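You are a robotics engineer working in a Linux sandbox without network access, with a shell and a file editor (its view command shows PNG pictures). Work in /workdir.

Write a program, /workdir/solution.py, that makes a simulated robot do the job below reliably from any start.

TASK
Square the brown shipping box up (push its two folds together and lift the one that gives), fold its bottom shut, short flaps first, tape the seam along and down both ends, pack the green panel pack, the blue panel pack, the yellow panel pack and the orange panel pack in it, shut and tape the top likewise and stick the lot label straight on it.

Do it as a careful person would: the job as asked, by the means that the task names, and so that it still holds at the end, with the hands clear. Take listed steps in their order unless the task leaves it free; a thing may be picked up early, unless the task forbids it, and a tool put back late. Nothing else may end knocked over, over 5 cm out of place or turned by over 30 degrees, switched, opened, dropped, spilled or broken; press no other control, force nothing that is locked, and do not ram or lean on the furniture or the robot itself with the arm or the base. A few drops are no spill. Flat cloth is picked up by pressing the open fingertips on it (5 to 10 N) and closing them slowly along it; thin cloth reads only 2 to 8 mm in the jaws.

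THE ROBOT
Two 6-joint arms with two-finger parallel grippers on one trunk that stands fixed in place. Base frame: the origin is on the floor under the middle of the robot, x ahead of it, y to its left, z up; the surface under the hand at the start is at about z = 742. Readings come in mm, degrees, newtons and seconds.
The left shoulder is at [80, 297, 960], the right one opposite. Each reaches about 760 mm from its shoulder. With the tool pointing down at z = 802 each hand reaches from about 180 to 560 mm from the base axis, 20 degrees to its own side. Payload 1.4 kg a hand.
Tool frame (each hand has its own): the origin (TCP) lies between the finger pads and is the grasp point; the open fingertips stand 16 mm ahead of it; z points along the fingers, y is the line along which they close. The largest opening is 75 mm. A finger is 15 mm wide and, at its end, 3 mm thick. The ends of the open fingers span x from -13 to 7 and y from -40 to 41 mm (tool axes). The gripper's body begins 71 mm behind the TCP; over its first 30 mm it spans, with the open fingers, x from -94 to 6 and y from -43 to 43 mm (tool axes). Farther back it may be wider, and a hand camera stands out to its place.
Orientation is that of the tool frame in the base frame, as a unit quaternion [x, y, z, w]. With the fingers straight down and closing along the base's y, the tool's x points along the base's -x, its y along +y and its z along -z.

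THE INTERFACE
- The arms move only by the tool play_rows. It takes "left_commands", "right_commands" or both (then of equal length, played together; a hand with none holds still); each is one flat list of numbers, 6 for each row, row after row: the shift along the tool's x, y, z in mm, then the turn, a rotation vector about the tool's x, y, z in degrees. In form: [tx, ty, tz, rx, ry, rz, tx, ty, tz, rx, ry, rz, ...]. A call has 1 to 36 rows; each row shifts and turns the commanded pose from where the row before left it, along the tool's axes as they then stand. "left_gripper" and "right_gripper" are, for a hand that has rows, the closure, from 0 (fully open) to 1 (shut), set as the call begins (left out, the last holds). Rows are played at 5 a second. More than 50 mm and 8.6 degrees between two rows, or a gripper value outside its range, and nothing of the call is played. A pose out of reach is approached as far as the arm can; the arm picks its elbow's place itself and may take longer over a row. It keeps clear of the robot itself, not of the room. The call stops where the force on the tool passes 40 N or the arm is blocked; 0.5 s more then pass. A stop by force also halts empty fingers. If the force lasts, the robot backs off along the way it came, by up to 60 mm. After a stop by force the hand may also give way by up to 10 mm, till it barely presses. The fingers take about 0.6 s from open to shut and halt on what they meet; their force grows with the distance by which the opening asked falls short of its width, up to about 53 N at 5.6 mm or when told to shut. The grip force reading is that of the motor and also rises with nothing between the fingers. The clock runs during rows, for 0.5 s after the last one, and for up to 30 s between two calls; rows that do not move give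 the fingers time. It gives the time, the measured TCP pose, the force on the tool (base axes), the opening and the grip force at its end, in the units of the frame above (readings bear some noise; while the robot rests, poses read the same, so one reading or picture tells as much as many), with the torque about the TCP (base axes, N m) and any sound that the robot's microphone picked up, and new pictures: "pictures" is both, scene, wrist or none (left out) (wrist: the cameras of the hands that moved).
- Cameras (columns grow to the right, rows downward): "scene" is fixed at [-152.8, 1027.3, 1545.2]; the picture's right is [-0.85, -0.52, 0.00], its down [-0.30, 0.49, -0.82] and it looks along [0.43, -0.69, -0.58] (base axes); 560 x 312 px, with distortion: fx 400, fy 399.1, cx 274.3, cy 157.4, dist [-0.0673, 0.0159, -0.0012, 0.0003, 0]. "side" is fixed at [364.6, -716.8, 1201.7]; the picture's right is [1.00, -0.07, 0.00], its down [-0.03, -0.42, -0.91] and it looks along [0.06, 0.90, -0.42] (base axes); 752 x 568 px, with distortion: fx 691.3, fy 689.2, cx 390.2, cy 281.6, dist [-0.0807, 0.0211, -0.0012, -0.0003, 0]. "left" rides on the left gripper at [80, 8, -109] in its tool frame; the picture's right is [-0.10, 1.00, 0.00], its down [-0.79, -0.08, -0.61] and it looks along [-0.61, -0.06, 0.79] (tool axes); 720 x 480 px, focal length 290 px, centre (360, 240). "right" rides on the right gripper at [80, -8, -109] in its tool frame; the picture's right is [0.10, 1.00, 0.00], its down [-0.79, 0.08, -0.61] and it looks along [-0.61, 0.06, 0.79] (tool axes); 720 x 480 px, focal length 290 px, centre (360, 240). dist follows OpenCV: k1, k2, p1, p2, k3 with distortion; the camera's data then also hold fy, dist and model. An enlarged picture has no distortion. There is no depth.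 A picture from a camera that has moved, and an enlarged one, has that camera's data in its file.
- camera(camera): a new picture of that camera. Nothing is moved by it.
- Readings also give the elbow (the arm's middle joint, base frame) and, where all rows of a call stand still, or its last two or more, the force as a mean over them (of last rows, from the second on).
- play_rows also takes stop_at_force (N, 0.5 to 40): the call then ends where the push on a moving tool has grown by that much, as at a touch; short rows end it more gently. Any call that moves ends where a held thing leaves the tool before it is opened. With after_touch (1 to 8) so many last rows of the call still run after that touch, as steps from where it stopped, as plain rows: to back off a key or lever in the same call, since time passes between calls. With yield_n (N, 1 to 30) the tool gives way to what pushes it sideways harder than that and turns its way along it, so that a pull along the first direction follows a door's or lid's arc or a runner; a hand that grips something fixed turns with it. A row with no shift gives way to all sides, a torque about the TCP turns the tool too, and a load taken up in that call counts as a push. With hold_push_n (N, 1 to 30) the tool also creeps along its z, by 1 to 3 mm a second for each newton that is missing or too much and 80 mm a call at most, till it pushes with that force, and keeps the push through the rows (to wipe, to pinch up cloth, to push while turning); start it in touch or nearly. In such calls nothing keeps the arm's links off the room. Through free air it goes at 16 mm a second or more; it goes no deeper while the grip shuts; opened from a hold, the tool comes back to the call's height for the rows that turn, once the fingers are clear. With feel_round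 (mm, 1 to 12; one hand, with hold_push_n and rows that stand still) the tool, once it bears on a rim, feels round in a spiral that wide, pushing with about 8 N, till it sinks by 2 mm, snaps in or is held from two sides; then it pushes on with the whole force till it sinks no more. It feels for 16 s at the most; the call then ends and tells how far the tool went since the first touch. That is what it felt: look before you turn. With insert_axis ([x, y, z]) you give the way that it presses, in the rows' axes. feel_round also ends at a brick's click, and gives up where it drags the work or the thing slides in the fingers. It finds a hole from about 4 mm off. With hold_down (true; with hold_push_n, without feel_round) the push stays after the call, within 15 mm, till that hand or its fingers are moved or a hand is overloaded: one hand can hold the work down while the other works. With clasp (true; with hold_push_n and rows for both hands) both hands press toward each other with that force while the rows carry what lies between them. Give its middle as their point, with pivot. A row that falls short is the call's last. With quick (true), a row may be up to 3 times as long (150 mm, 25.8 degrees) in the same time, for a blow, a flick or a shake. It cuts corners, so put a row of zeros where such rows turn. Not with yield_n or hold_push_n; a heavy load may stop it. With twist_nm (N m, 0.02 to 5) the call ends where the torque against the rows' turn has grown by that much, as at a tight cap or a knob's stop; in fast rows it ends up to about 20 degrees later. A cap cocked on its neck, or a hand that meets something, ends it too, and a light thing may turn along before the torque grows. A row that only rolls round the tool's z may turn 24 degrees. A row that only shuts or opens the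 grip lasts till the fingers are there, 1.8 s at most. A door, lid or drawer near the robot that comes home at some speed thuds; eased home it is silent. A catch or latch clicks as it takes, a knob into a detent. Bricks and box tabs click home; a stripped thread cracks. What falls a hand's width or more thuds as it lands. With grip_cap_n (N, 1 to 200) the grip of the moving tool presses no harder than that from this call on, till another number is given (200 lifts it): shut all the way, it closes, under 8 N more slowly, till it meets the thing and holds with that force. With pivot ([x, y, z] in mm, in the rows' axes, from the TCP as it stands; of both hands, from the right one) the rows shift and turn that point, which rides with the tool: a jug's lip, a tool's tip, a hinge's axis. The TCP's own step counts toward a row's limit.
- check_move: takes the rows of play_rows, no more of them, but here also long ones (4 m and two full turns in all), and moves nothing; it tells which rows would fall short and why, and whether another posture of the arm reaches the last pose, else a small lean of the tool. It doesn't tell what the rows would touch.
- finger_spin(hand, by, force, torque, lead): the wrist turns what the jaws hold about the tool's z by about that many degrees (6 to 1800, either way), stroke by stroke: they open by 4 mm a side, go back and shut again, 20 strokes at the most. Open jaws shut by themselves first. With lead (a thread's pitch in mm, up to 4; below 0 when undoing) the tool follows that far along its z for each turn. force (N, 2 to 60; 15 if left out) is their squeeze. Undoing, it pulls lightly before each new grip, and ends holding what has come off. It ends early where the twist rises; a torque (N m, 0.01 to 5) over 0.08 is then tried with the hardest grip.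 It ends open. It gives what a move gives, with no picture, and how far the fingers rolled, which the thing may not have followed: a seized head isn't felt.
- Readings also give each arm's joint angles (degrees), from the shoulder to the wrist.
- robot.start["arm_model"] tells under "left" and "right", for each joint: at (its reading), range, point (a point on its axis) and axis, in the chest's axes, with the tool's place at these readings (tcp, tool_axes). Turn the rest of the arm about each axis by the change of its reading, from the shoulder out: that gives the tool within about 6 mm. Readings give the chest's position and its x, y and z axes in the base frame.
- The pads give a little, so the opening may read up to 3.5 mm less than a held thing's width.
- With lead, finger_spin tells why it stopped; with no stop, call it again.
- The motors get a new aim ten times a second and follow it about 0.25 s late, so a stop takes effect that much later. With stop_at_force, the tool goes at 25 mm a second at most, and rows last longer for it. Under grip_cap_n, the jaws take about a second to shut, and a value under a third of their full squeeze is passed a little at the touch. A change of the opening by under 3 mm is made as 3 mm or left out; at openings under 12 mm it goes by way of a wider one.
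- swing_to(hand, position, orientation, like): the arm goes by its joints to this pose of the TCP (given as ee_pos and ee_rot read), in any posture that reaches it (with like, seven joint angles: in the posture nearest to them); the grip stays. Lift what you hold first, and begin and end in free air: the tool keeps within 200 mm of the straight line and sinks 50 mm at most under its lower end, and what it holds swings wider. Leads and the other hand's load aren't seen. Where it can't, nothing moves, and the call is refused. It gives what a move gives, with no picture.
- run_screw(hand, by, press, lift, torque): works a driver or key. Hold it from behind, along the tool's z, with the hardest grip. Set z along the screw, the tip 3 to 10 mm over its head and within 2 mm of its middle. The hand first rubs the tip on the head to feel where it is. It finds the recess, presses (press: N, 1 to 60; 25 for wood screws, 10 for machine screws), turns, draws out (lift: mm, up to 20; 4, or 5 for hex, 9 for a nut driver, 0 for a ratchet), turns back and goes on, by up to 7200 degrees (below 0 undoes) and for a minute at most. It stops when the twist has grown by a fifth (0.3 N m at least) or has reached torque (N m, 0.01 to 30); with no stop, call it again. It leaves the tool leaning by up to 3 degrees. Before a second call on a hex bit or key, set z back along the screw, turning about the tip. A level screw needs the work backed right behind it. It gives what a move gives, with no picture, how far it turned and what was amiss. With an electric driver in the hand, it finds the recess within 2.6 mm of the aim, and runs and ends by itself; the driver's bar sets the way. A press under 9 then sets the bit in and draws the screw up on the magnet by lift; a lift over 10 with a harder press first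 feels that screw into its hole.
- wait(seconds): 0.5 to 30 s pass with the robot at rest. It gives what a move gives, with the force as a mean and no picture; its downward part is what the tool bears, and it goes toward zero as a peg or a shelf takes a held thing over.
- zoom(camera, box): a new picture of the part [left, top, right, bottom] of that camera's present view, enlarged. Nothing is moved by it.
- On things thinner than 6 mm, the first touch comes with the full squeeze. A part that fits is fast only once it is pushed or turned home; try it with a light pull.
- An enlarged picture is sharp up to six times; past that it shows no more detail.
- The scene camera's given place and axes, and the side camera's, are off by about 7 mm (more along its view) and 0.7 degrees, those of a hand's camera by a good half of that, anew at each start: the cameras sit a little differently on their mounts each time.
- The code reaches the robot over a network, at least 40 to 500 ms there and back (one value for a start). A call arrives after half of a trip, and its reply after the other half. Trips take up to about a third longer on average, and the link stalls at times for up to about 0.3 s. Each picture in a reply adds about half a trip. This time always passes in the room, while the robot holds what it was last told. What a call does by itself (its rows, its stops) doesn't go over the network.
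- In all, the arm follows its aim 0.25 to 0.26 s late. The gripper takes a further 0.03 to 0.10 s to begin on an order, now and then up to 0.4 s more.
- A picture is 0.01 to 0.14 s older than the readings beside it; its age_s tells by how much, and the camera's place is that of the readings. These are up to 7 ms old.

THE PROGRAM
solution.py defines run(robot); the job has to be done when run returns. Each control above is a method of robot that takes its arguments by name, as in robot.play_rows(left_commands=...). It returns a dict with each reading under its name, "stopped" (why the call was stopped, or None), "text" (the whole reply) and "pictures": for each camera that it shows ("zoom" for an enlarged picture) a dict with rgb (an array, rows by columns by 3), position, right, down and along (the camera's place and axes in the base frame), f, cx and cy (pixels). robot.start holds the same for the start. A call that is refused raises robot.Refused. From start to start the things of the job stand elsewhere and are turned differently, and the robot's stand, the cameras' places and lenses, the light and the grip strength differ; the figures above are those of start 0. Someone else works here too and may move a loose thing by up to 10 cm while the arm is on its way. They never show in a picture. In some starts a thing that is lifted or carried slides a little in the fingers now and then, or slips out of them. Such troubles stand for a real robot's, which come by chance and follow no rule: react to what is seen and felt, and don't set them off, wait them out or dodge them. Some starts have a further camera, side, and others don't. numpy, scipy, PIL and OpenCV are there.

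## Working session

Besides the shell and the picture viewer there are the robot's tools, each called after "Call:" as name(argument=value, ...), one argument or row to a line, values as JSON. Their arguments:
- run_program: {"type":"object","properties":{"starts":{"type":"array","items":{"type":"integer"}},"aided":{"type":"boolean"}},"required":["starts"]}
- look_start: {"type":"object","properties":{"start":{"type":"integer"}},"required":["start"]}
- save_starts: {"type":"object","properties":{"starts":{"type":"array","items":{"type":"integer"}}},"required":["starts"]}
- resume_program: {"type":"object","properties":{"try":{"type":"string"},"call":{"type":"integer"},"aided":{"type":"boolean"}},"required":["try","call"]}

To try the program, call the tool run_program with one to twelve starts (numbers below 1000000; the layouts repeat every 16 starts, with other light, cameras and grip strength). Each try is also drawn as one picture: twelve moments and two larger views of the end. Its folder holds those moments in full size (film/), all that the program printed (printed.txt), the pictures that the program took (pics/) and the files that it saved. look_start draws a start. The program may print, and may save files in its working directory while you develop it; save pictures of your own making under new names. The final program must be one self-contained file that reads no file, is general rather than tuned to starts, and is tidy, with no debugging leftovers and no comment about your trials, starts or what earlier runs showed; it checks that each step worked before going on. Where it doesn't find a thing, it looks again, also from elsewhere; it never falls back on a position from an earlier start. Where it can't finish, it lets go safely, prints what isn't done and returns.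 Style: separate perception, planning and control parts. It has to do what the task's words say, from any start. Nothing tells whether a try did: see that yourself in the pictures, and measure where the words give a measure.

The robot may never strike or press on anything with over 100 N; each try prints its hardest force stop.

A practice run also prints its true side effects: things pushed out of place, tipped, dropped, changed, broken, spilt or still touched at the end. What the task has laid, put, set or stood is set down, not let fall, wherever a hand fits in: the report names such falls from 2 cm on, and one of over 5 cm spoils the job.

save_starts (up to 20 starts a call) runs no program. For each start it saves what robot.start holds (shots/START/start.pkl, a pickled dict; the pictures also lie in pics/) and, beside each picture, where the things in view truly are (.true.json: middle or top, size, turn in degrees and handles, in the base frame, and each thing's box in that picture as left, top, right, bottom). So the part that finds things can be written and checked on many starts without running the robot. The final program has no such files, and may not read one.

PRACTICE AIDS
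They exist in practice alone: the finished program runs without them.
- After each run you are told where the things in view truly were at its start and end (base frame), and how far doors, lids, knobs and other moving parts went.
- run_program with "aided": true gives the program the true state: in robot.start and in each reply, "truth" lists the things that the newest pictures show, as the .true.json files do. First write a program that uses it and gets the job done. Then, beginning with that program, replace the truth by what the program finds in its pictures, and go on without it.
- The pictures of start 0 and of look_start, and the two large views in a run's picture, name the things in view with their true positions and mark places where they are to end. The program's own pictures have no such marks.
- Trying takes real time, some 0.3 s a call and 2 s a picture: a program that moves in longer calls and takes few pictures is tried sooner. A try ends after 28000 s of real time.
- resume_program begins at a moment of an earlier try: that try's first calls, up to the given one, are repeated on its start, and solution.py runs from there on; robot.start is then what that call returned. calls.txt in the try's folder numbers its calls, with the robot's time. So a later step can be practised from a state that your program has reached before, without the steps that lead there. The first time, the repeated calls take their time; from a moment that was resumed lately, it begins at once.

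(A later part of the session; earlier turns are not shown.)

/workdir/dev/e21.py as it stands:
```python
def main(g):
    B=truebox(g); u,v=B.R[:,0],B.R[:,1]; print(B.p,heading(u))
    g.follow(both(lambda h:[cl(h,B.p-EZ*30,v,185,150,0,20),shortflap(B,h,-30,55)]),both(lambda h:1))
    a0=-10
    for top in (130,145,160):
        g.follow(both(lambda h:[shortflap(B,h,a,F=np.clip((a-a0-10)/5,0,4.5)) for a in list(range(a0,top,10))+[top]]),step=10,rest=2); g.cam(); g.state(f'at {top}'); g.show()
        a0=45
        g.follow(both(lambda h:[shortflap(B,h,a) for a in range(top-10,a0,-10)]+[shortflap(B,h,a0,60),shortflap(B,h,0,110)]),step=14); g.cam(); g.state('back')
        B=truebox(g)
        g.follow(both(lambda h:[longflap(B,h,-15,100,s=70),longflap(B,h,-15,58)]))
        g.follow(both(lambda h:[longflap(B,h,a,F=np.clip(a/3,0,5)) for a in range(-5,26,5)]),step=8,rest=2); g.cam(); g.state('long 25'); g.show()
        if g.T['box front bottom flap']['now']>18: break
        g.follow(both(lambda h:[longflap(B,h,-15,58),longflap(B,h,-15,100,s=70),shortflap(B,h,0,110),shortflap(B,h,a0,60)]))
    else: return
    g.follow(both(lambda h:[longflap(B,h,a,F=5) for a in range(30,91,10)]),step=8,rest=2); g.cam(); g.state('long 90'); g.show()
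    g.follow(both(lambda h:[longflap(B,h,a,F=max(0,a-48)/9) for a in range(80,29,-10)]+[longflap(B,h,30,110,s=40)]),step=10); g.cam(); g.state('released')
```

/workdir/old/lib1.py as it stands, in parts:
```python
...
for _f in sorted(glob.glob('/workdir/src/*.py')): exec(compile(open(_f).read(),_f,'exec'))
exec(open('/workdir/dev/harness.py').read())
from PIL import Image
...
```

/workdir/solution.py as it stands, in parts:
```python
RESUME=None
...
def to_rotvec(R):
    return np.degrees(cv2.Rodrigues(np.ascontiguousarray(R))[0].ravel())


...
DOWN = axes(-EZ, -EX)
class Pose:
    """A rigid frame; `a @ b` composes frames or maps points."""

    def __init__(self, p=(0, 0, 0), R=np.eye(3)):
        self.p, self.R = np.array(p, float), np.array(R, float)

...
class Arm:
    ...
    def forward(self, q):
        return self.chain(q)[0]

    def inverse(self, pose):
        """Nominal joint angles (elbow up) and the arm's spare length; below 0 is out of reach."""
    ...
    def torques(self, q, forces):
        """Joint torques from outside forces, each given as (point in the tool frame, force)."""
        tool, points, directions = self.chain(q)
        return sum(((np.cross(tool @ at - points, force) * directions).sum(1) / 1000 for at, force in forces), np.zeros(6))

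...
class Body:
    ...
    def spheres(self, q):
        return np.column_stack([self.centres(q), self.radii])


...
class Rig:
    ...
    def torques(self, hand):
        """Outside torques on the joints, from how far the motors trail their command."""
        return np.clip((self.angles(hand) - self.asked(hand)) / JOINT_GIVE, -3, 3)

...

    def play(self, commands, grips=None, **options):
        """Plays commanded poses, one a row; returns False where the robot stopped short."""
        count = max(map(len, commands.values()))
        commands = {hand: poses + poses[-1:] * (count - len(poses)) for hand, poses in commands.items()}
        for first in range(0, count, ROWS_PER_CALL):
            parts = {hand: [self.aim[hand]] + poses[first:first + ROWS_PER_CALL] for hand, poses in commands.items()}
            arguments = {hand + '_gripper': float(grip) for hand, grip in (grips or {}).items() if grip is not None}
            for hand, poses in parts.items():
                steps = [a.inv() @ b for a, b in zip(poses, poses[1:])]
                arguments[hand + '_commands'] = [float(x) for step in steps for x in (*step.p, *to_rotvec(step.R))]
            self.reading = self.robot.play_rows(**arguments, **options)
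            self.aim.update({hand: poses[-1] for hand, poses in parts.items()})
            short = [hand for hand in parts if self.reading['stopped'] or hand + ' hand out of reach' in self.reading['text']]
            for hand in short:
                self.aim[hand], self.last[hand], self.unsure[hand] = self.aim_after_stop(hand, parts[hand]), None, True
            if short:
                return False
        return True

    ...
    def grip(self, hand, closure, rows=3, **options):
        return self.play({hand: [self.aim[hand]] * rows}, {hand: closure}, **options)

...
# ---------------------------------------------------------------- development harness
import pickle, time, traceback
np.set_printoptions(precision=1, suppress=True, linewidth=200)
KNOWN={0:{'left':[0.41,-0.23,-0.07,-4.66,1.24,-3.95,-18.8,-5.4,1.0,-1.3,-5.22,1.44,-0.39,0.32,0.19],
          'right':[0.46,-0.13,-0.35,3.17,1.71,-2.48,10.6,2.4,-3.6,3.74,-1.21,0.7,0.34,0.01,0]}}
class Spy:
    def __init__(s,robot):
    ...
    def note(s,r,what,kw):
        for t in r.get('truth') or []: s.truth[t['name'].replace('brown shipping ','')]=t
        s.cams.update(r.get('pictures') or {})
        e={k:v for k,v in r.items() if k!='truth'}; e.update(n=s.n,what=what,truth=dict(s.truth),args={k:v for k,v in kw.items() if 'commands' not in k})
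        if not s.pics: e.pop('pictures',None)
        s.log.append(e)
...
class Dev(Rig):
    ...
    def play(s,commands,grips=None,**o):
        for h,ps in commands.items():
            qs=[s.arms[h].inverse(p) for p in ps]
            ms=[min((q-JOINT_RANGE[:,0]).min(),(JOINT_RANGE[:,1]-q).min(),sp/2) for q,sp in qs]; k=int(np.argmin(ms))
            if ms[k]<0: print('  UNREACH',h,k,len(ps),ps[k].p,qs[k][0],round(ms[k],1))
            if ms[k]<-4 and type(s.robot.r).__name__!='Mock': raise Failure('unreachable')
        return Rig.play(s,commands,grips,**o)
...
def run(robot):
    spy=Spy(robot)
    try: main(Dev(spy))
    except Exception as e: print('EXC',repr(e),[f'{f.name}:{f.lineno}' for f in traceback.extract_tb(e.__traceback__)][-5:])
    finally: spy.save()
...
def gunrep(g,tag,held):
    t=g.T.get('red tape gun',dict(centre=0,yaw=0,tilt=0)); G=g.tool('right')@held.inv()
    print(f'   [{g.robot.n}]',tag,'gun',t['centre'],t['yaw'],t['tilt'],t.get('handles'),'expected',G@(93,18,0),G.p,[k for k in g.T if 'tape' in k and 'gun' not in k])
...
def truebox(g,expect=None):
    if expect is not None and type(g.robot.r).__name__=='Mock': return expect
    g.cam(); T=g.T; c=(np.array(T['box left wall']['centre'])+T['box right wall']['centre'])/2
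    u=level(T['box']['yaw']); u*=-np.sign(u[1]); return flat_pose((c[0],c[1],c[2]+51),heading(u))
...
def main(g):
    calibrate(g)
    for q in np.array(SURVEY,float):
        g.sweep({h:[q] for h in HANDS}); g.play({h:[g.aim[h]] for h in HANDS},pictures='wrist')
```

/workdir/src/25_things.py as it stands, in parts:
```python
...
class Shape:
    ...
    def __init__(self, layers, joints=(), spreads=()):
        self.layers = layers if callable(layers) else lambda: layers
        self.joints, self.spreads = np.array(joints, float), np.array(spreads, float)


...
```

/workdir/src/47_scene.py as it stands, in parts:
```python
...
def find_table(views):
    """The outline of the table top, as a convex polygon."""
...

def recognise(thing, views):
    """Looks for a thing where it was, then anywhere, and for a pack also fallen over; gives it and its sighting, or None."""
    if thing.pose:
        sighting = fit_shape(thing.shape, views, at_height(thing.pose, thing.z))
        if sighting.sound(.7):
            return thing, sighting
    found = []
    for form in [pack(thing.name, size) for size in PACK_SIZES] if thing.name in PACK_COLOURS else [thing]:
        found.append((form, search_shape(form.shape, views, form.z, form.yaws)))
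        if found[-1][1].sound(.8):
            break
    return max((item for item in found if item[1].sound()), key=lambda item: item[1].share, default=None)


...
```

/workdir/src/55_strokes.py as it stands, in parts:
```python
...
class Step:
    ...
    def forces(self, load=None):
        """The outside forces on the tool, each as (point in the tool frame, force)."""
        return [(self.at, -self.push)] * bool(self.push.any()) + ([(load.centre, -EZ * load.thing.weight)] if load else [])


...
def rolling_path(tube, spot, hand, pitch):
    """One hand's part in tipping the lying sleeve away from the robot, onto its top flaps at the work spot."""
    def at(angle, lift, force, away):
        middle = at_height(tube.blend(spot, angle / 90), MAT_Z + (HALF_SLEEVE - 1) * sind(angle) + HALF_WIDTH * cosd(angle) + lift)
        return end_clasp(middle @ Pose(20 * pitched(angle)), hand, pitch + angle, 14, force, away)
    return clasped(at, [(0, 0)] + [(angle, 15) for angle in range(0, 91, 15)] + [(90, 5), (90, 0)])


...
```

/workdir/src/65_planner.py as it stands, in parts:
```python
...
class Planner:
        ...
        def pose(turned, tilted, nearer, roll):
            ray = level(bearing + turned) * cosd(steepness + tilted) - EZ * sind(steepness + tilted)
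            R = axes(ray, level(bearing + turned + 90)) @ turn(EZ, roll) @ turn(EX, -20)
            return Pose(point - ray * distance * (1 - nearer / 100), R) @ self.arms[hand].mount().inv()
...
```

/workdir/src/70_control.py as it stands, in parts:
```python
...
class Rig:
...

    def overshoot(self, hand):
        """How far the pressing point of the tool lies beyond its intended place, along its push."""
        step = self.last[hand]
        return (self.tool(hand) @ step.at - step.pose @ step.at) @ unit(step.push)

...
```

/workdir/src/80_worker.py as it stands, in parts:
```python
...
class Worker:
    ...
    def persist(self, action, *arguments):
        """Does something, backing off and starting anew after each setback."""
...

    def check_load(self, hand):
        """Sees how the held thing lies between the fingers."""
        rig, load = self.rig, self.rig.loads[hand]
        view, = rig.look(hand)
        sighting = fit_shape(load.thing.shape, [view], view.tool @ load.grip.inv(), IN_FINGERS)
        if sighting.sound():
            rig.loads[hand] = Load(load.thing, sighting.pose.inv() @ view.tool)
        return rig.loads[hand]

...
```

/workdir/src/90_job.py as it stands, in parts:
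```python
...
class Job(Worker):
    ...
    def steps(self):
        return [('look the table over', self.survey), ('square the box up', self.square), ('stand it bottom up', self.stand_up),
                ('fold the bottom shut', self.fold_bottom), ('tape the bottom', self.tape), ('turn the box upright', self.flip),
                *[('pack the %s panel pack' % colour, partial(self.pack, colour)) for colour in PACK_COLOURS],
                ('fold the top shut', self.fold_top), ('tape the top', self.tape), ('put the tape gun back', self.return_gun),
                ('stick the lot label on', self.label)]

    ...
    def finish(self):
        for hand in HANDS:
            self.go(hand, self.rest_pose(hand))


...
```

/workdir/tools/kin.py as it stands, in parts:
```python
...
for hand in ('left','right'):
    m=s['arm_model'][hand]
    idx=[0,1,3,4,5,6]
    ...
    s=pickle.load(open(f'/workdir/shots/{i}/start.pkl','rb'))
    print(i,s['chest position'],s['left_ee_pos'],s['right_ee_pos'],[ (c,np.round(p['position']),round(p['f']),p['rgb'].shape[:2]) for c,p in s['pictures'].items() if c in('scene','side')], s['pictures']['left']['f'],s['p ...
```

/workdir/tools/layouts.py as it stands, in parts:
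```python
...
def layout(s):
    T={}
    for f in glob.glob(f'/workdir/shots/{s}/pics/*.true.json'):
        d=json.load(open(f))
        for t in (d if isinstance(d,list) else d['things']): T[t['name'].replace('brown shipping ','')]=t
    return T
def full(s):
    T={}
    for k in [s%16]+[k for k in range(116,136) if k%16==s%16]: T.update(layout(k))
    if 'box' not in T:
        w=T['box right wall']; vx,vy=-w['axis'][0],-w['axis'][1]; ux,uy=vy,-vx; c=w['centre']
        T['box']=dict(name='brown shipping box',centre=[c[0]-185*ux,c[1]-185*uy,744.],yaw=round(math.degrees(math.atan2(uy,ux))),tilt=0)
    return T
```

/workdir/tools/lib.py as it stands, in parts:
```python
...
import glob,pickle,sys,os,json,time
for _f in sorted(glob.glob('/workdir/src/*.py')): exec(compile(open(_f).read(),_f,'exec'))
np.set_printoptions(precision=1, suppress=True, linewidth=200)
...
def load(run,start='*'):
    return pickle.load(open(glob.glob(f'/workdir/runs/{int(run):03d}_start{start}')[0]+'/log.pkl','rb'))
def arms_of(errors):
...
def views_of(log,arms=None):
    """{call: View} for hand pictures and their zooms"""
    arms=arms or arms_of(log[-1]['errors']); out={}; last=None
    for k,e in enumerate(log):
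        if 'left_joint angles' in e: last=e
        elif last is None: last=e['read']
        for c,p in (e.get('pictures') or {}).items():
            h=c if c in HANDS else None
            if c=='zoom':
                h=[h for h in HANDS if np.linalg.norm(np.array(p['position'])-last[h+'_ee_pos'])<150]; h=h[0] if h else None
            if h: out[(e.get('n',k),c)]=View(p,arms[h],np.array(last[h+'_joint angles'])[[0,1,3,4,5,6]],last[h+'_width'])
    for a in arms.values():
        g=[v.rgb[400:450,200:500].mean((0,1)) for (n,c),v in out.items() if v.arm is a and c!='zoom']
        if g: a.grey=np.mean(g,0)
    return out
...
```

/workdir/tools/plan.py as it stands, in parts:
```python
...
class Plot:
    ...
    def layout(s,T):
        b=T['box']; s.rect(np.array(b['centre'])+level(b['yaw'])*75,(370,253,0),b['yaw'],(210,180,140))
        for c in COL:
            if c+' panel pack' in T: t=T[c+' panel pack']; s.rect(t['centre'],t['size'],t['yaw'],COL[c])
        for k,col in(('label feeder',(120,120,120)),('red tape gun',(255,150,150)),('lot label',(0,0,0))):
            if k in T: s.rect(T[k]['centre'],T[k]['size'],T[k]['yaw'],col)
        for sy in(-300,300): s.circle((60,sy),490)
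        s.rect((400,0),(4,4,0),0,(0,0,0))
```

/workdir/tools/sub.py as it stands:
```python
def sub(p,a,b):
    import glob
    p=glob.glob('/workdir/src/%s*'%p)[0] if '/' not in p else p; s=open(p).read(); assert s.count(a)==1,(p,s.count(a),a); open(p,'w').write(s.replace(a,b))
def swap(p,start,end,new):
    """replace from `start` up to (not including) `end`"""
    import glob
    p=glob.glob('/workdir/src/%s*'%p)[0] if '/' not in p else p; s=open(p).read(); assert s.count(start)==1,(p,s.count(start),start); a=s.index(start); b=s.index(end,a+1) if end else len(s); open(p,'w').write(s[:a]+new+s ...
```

```bash
cd /workdir && cat > dev/harness.py <<'E'


# ---------------------------------------------------------------- development harness
import pickle, time, traceback, io, sys, zlib
np.set_printoptions(precision=1, suppress=True, linewidth=200)
class _P(pickle.Pickler):
    def persistent_id(s,o):
        if isinstance(o,Spy): return '<robot>'
        if isinstance(o,dict) and 'left_ee_pos' in o: return '<reading>'
        if isinstance(o,View): return '<view>'
        n=getattr(o,'__name__',None) if callable(o) else None
        return n if n and globals().get(n) is o else None
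def freeze(o):
    f=io.BytesIO(); _P(f).dump(o); return zlib.compress(f.getvalue())
def thaw(b,spy=None,reading=None):
    class U(pickle.Unpickler):
        def persistent_load(s,n): return spy if n=='<robot>' else reading if n=='<reading>' else None if n=='<view>' else globals()[n]
    return U(io.BytesIO(zlib.decompress(b))).load()
class Spy:
    def __init__(s,robot):
        s.r=robot; s.start=robot.start; s.Refused=robot.Refused; s.n=0; s.log=[]; s.truth={}; s.cpu=time.process_time(); s.job=None
        if RESUME: s.n=RESUME['n']; s.truth=RESUME['truth']
        s.note(robot.start,'start',{})
    def note(s,r,what,kw):
        for t in r.get('truth') or []:
            k=t['name'].replace('brown shipping ','')
            if s.truth.get(k)!=t: s.truth[k]=t
        e={k:v for k,v in r.items() if k not in('truth','pictures','text','arm_model') and 'chest' not in k}
        f=sys._getframe(); where=[]
        while f:
            if f.f_globals is globals() and f.f_code.co_name not in('note','f','run','persist','play','follow','move','sweep','<lambda>','w','<module>','<listcomp>'): where.append(f.f_code.co_name)
            f=f.f_back
        e.update(n=s.n,what=what,truth=dict(s.truth),fresh=[t['name'].replace('brown shipping ','') for t in r.get('truth') or []],args={k:(len(v)//6 if 'commands' in k else v) for k,v in kw.items()},where=where[::-1],say=[],views=[])
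        s.log.append(e)
    def snap(s):
        if s.job: s.log[-1].update(job=freeze(s.job),step=s.step)
    def __getattr__(s,name):
        def f(**kw):
            cpu=time.process_time()-s.cpu
            if 'job' not in s.log[-1]: s.snap()
            r=getattr(s.r,name)(**kw); s.n+=1; s.note(r,name,kw); s.log[-1]['cpu']=cpu; s.cpu=time.process_time()
            return r
        return f
def say(*a): SPY.log[-1]['say'].append(' '.join(str(round(x,2) if isinstance(x,float) else x) for x in a))
def _tap(owner,name,after):
    old=owner[name] if isinstance(owner,dict) else getattr(owner,name)
    def w(*a,**k):
        r=old(*a,**k); after(r,*a,**k); return r
    owner.__setitem__(name,w) if isinstance(owner,dict) else setattr(owner,name,w)
def _keep(r,v,picture,arm,q,opening,torques=0,screens=()):
    if type(SPY.r).__name__=='Mock': return
    jpg=cv2.imencode('.jpg',v.rgb,[cv2.IMWRITE_JPEG_QUALITY,93,cv2.IMWRITE_JPEG_SAMPLING_FACTOR,cv2.IMWRITE_JPEG_SAMPLING_FACTOR_444])[1]
    SPY.log[-1]['views'].append(dict(picture=dict(picture,rgb=jpg),hand=arm.hand,q=q,opening=opening,torques=torques,screens=np.float32(screens)))
def _print(*a): say('PRINT',*a); sys.stdout.write('[%d] %s\n'%(SPY.n,' '.join(map(str,a))[:130]))
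def run(robot):
    global SPY, print
    SPY=spy=Spy(robot); print=_print
    _tap(View,'__init__',_keep)
    _tap(globals(),'recognise',lambda r,t,*a,**k:say('see',t.name,*((r[1].pose.p,round(r[1].pose.yaw,1),r[1].joints,'share',float(r[1].share),'doubt',float(r[1].doubt)) if r else('NOT FOUND',))))
    _tap(globals(),'need',lambda r,c,score,what,*a:say('need',what,float(score)))
    _tap(Rig,'overshoot',lambda r,g,h:say('overshoot',h,float(r)))
    _tap(Worker,'check_load',lambda r,w,h:say('load',r.grip.p,to_rotvec(r.grip.R@DOWN.T)))
    job=thaw(RESUME['job'],spy,dict(RESUME['read'],text='')) if RESUME else Job(spy)
    spy.job=job; steps=job.steps(); spy.step=FIRST if FIRST is not None else RESUME['step'] if RESUME else 0
    try:
        if 'main' in globals(): return main(job)
        while spy.step<min(len(steps),LAST+1):
            say('STEP',spy.step,steps[spy.step][0]); spy.snap()
            job.persist(steps[spy.step][1]); spy.step+=1
        spy.snap()
        if spy.step==len(steps): job.finish()
        print('reached step',spy.step,'t',job.rig.reading['time'])
    except Exception as e:
        say(traceback.format_exc()[-1500:] if not isinstance(e,Failure) else '')
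        print('EXC step',spy.step,repr(e)[:100]); print([f'{f.name}:{f.lineno}' for f in traceback.extract_tb(e.__traceback__)][-5:])
        if type(robot).__name__=='Mock' and not isinstance(e,Failure): raise
    finally:
        if 'job' not in spy.log[-1]: spy.snap()
        pickle.dump(spy.log,open('log.pkl','wb'))
E
cat > build.py <<'E'
#!/usr/bin/env python3
# build.py final | [RUN_START:CALL | RUN_START@STEP ...] [first=N] [last=N] [extra files]
import sys,glob,pickle,os
src=''.join(open(f).read() for f in sorted(glob.glob('/workdir/src/*.py')))
out=os.environ.get('OUT','/workdir/solution.py')
if sys.argv[1:]!=['final']:
    opt=dict(first=None,last=99); R=None; extra=''
    for a in sys.argv[1:]:
        if '=' in a: opt[a.split('=')[0]]=int(a.split('=')[1])
        elif a.endswith('.py'): extra+=open(a).read()
        else:
            run,k=a.replace('@',':').split(':'); run,_,st=run.partition('_'); d=glob.glob(f'/workdir/runs/{int(run):03d}_start{st or "*"}')[0]
            log=pickle.load(open(d+'/log.pkl','rb'))
            e=[x for x in log if (any(s.startswith(f'STEP {k} ') for s in x['say']) or x is log[-1] if '@' in a else x['n']==int(k))][0]
            R=dict(n=e['n'],truth=e['truth'],job=e['job'],step=e['step'],read={k:v for k,v in e.items() if k.startswith(('left','right','time','stopped'))})
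            print('resume',os.path.basename(d),'call',e['n'],'step',e['step'])
    src+='\nimport pickle\nRESUME=pickle.loads(%r)\nFIRST,LAST=%r,%r\n'%(pickle.dumps(R),opt['first'],opt['last'])+open('/workdir/dev/harness.py').read()+extra
compile(src,'solution.py','exec'); open(out,'w').write(src)
E
cat > tools/dry.py <<'E'
#!/usr/bin/env python3
# dry.py layout... : run solution.py against a kinematic mock (no physics, perception replaced by belief)
import sys,pickle,os,time,numpy as np
from scipy.spatial.transform import Rotation
LAY=pickle.load(open('/workdir/tools/layouts.pkl','rb'))
def dry(k):
    F=os.environ.get('OUT','/workdir/solution.py')
    N={}; exec(compile(open(F).read(),F,'exec'),N); T=LAY[k]['truth']; Pose=N['Pose']; fp=N['flat_pose']
    class Mock:
        class Refused(Exception): pass
        def __init__(s):
            s.start=pickle.load(open(f'/workdir/shots/{116+(k-116)%16}/start.pkl','rb')); R=N.get('RESUME')
            s.pics=s.start['pictures']; s.r=dict(R['read'] if R else s.start); s.t=s.r['time']; s.held={}
            s.arms={h:N['Arm'](h) for h in N['HANDS']}
            s.p=N['thaw'](R['job']).rig.aim if R else {h:Pose(s.r[h+'_ee_pos'],Rotation.from_quat(s.r[h+'_ee_rot']).as_matrix()) for h in N['HANDS']}
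        def out(s):
            for h,p in s.p.items():
                g=N['SPY'].job.rig; q=s.arms[h].inverse(p)[0]; f=(g.last[h] or N['Step'](None)).forces(g.loads[h])
                if f:
                    q0=q
                    for _ in range(3): q=q0+N['JOINT_GIVE']*g.arms[h].torques(q,f)
                    p=s.arms[h].forward(q)
                s.r.update({h+'_ee_pos':list(p.p),h+'_ee_rot':list(Rotation.from_matrix(p.R).as_quat()),h+'_joint angles':list(np.insert(q,2,0))})
            s.r.update(time=round(s.t,1),stopped=None,text='',pictures=dict(s.pics,zoom=s.pics['left'])); s.r.pop('truth',None); return dict(s.r)
        def play_rows(s,**a):
            for h in s.p:
                rows=np.array(a.get(h+'_commands',[])).reshape(-1,6); worst=9
                if len(rows): n=len(rows)
                elif h+'_gripper' in a: print('gripper without rows')
                for r in rows:
                    assert np.linalg.norm(r[:3])<=50 and np.linalg.norm(r[3:])<=8.6,('row too long',r)
                    s.p[h]=s.p[h]@Pose(r[:3],N['from_rotvec'](r[3:]))
                    q,sp=s.arms[h].inverse(s.p[h]); m=min((q-N['JOINT_RANGE'][:,0]).min(),(N['JOINT_RANGE'][:,1]-q).min(),sp/2)
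                    if m<worst: worst,wq=m,q
                if worst<-1: N['print']('UNREACH',h,round(worst,1),wq,sys._getframe(4).f_code.co_name,sys._getframe(5).f_code.co_name)
                if h+'_gripper' in a:
                    w=75*(1-a[h+'_gripper'])
                    if w==0 and 'grip_cap_n' in a: s.held[h]=45 if a['grip_cap_n']<100 else 22
                    elif w>s.held.get(h,0): s.held[h]=0
                    s.r[h+'_width']=max(w,s.held.get(h,0))
            s.t+=.2*n+.9; r=s.out(); g=N['SPY'].job.rig; g.reading=r
            gap=N['apart'](g.spheres('left'),g.spheres('right'))
            if gap<0: N['print']('ARMS TOUCH',round(gap),sys._getframe(4).f_code.co_name,sys._getframe(5).f_code.co_name)
            return r
        def swing_to(s,hand,position,orientation,like=None):
            s.p[hand]=Pose(position,Rotation.from_quat(orientation).as_matrix()); return s.out()
        def __getattr__(s,n): return lambda **k: s.out()
    def true_pose(name):
        if name=='box': return fp(T['box']['centre'],T['box']['yaw'])
        if name=='tape gun': t=T.get('red tape gun') or LAY[0]['truth']['red tape gun']; return fp(t['handles'][0],t['yaw'])
        if name=='lot label': t=T['label feeder']; return fp(t['centre'],t['yaw'])@Pose((0,-38,0))
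        t=T[name+' panel pack']; return fp(t['centre'],t['yaw'])
    def card(points):
        t=T['boxing leaflet']; R=N['turn'](N['EZ'],t['yaw']+90); foot=np.array([*t['centre'][:2],740])-R[:,0]*t['size'][1]/2
        return N['Block'](Pose(foot,R@N['turn'](N['EY'],31)),(60,470,330),(28,0,165))
    N['calibrate_arms']=lambda arms,views:(np.zeros((0,3)),True); N['find_card']=card; N['height_error']=lambda *a:0
    N['find_table']=lambda v:LAY[k].get('table',np.float32([[250,-700],[900,-700],[900,700],[250,700]]))
    N['recognise']=lambda t,v,*a:(t,N['Sighting'](t.pose or true_pose(t.name),t.shape.joints,1,500,.5))
    N['fit_shape']=lambda sh,v,g,*a,**k:N['Sighting'](g,sh.joints,1,500,.5)
    if os.path.exists('/workdir/tools/dry_patch.py'): exec(open('/workdir/tools/dry_patch.py').read(),N)
    d=f'/tmp/dry/000_start{k}'; os.makedirs(d,exist_ok=True); os.chdir(d); t=time.process_time(); print('== layout',k); m=Mock(); N['run'](m); print('   cpu',round(time.process_time()-t))
for k in sys.argv[1:]: dry(int(k))
E
cat > tools/tr.py <<'E'
#!/usr/bin/env python3
# tr.py RUN START [from [to]] [-a] [-t name,name]: trace of a run (RUN 0 = dry); default only calls with news
import sys,glob,pickle,numpy as np
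a=[x for x in sys.argv[1:]]; allc='-a' in a; names=[]
if '-t' in a: i=a.index('-t'); names=a[i+1].split(','); del a[i:i+2]
hands='-h' in a
a=[x for x in a if x[0]!='-']
d=glob.glob(('/tmp/dry' if int(a[0])==0 else '/workdir/runs')+f'/{int(a[0]):03d}_start{a[1]}')[0]; L=pickle.load(open(d+'/log.pkl','rb'))
def num(x,end=0):
    if x[0]!='@': return int(x)
    return next((e['n'] for e in L if any(s.startswith(f'STEP {int(x[1:])+end} ') for s in e['say'])),9999)
lo=num(a[2]) if len(a)>2 else 0; hi=num(a[3],1) if len(a)>3 else 9999
def box(T):
    if 'box' not in T: return ''
    g=lambda n:'%.0f'%T['box '+n]['now'] if 'box '+n in T else '?'
    b=T['box']; o='box(%.0f,%.0f,%.0f)y%.0f t%.0f'%(*b['centre'],b['yaw'],b['tilt'])
    if 'box back wall' in T and b['tilt']>45: o='mid(%.0f,%.0f,%.0f)y%.0f t%.0f'%(*(np.add(b['centre'],T['box back wall']['centre'])/2),b['yaw'],b['tilt'])
    return o+' w'+g('right wall')+' B'+'/'.join(g(s+' bottom flap') for s in('left','right','front','back'))+' T'+'/'.join(g(s+' top flap') for s in('left','right','front','back'))
def thing(T,n): return ' '.join('%s(%.0f,%.0f,%.0f)y%.0f t%.0f'%(n,*(t.get('handles') or [t['centre']])[0],t['yaw'],t['tilt']) for k,t in T.items() if n in k and 'yaw' in t and 'centre' in t)
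last=None
for e in L:
    if not lo<=e['n']<=hi: continue
    st=' '.join(box(e['truth']) if n=='box' else thing(e['truth'],n) for n in names or ['box'])
    snd=[f'{k}:{str(v)[:70]}' for k,v in e.items() if 'sound' in k or 'reach' in k or k=='stopped' and v]
    say=[s for s in e['say'] if allc or not s.startswith('need look')]
    if allc or st!=last or snd or say or e.get('cpu',0)>8:
        h=' '.join('%s%s F%s w%s'%(k[0],np.round(e[k+'_ee_pos']).astype(int).tolist(),np.round(e[k+'_force']).astype(int).tolist(),e[k+'_width']) for k in('left','right') if k+'_commands' in e['args']).replace(', ',',') if hands else ''
        print(e['n'],'%.0fs'%e.get('time',0),'>'.join(e['where'][-3:]),''.join(k[0].upper() for k in e['args'] if 'commands' in k),'cpu%.0f'%e['cpu'] if e.get('cpu',0)>2 else '',h,st if st!=last else '',*snd)
        for s in say: print('      ',s)
    last=st
E
chmod +x tools/*.py build.py
python3 - <<'E'
import sys,pickle,glob
sys.path.insert(0,'tools'); from layouts import full
exec(open('tools/sub.py').read())
sub('25','layers if callable(layers) else lambda: layers','layers if callable(layers) else partial(dict, layers)')
exec(open('tools/lib.py').read())
LAY={}
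for k in range(16):
    T=full(116+(k-116)%16); LAY[k]={'truth':T}
    g=glob.glob(f'runs/060_start{k+16}')
    if g:
        L=load(60,k+16); T.update(L[-1]['truth']); V=[v for v in views_of(L).values()]
        LAY[k]['table']=find_table(V[20:])
L=pickle.load(open('runs/059_start0/log.pkl','rb')); LAY[0]['truth']['red tape gun']=L[-1]['truth']['red tape gun']
pickle.dump(LAY,open('tools/layouts.pkl','wb'))
for k in LAY: print(k,[n for n in ('red tape gun','label feeder','boxing leaflet','green panel pack','blue panel pack','yellow panel pack','orange panel pack') if n not in LAY[k]['truth']])
E
./build.py && tools/dry.py 0
```

```text
0 ['boxing leaflet']
1 ['boxing leaflet']
2 ['boxing leaflet']
3 []
4 ['boxing leaflet']
5 ['boxing leaflet']
6 ['boxing leaflet']
7 ['boxing leaflet']
8 []
9 ['boxing leaflet']
10 ['red tape gun', 'boxing leaflet']
11 ['red tape gun', 'label feeder', 'boxing leaflet']
12 ['red tape gun', 'boxing leaflet']
13 ['red tape gun', 'boxing leaflet']
14 ['boxing leaflet']
15 ['red tape gun', 'label feeder', 'boxing leaflet']
== layout 0
[22] EXC step 0 KeyError('boxing leaflet')
[22] ['run:2184', 'persist:1619', 'survey:1795', 'card:54']Traceback (most recent call last):
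  File "/workdir/tools/dry.py", line 62, in <module>
    for k in sys.argv[1:]: dry(int(k))
                           ~~~^^^^^^^^
  File "/workdir/tools/dry.py", line 61, in dry
    d=f'/tmp/dry/000_start{k}'; os.makedirs(d,exist_ok=True); os.chdir(d); t=time.process_time(); print('== layout',k); m=Mock(); N['run'](m); print('   cpu',round(time.process_time()-t))
                                                                                                                                  ~~~~~~~~^^^
  File "/workdir/solution.py", line 2184, in run
    job.persist(steps[spy.step][1]); spy.step+=1
    ~~~~~~~~~~~^^^^^^^^^^^^^^^^^^^^
  File "/workdir/solution.py", line 1619, in persist
    return action(*arguments)
  File "/workdir/solution.py", line 1795, in survey
    self.scene.fixed = FURNITURE + [find_card(self.calibrate()), NOT_YET_SEEN[1]]
                                    ~~~~~~~~~^^^^^^^^^^^^^^^^^^
  File "/workdir/tools/dry.py", line 54, in card
    t=T['boxing leaflet']; R=N['turn'](N['EZ'],t['yaw']+90); foot=np.array([*t['centre'][:2],740])-R[:,0]*t['size'][1]/2
      ~^^^^^^^^^^^^^^^^^^
KeyError: 'boxing leaflet'
```

```bash
cd /workdir && python3 - <<'E'
exec(open('tools/sub.py').read())
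sub('tools/dry.py',"t=T['boxing leaflet'];","t=T.get('boxing leaflet',dict(centre=[720,60],yaw=-90,size=[420,193]));")
E
tools/dry.py 0 2>&1 | tail -20
```

```text
== layout 0
[97] ARMS TOUCH -4 fold_long fold_bottom
[171] ARMS TOUCH -12 move pack
[327] Trying again: there is no room or reach to press the label on.
[341] Trying again: there is no room or reach to press the label on.
[355] EXC step 13 Setback('there is no room or reach to press the label on')
[355] ['persist:1619', 'label:2060', 'stick_label:2085', 'w:2163', 'need:1203']
   cpu 16
```

```bash
cd /workdir && (tools/dry.py 1 2 3 4 5 6 7 8 > /tmp/a.txt 2>&1 & tools/dry.py 9 10 11 12 13 14 15 > /tmp/b.txt 2>&1; wait); cat /tmp/a.txt /tmp/b.txt | grep -v "Trying again\|^\[[0-9]*\] \['" | cut -c1-140
```

```text
== layout 1
[91] ARMS TOUCH -4 fold_long fold_bottom
[176] ARMS TOUCH -11 move pack
[358] EXC step 13 Setback('there is no room or reach to press the label on')
   cpu 17
== layout 2
[130] ARMS TOUCH -4 fold_long fold_bottom
[218] ARMS TOUCH -14 move pack
[241] EXC step 7 Setback('there is no room or reach to reach into the box')
   cpu 14
== layout 3
[116] EXC step 0 Setback('there is no room or reach to work on the box')
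   cpu 12
== layout 4
[90] ARMS TOUCH -4 fold_long fold_bottom
[177] ARMS TOUCH -14 move pack
[213] EXC step 7 Setback('there is no room or reach to reach into the box')
   cpu 12
== layout 5
[97] ARMS TOUCH -4 fold_long fold_bottom
[184] ARMS TOUCH -12 move pack
[385] EXC step 13 Setback('there is no room or reach to press the label on')
   cpu 15
== layout 6
[91] ARMS TOUCH -4 fold_long fold_bottom
[178] ARMS TOUCH -12 move pack
[375] EXC step 13 Setback('there is no room or reach to press the label on')
   cpu 16
== layout 7
[121] EXC step 2 Setback('there is no room or reach to stand the box up')
   cpu 8
== layout 8
[97] ARMS TOUCH -4 fold_long fold_bottom
[184] ARMS TOUCH -14 move pack
[207] EXC step 7 Setback('there is no room or reach to reach into the box')
   cpu 11
== layout 9
[105] ARMS TOUCH -4 fold_long fold_bottom
[190] ARMS TOUCH -11 move pack
[374] EXC step 13 Setback('there is no room or reach to press the label on')
   cpu 17
== layout 10
[104] ARMS TOUCH -4 fold_long fold_bottom
[176] ARMS TOUCH -11 move pack
[185] EXC step 7 Setback('there is no room or reach to grip the blue pack')
   cpu 12
== layout 11
[38] EXC step 0 KeyError('label feeder')
Traceback (most recent call last):
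  File "/workdir/tools/dry.py", line 62, in <module>
    for k in sys.argv[1:]: dry(int(k))
                           ~~~^^^^^^^^
  File "/workdir/tools/dry.py", line 61, in dry
    d=f'/tmp/dry/000_start{k}'; os.makedirs(d,exist_ok=True); os.chdir(d); t=time.process_time(); print('== layout',k); m=Mock(); N['run'](m
                                                                                                                                  ~~~~~~~~^^
  File "/workdir/solution.py", line 2184, in run
    job.persist(steps[spy.step][1]); spy.step+=1
    ~~~~~~~~~~~^^^^^^^^^^^^^^^^^^^^
  File "/workdir/solution.py", line 1619, in persist
    return action(*arguments)
  File "/workdir/solution.py", line 1798, in survey
    self.find(name, views)
    ~~~~~~~~~^^^^^^^^^^^^^
  File "/workdir/solution.py", line 1684, in find
    thing = self.note(name, views) or self.note(name, self.look_around()) or self.note(name, self.look_around(25))
            ~~~~~~~~~^^^^^^^^^^^^^
  File "/workdir/solution.py", line 1675, in note
    found = recognise(self.scene[name], views) if views else None
            ~~~~~~~~~^^^^^^^^^^^^^^^^^^^^^^^^^
  File "/workdir/solution.py", line 2163, in w
    r=old(*a,**k); after(r,*a,**k); return r
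  File "/workdir/tools/dry.py", line 58, in <lambda>
    N['recognise']=lambda t,v,*a:(t,N['Sighting'](t.pose or true_pose(t.name),t.shape.joints,1,500,.5))
                                                            ~~~~~~~~~^^^^^^^^
  File "/workdir/tools/dry.py", line 51, in true_pose
    if name=='lot label': t=T['label feeder']; return fp(t['centre'],t['yaw'])@Pose((0,-38,0))
                            ~^^^^^^^^^^^^^^^^
KeyError: 'label feeder'
```

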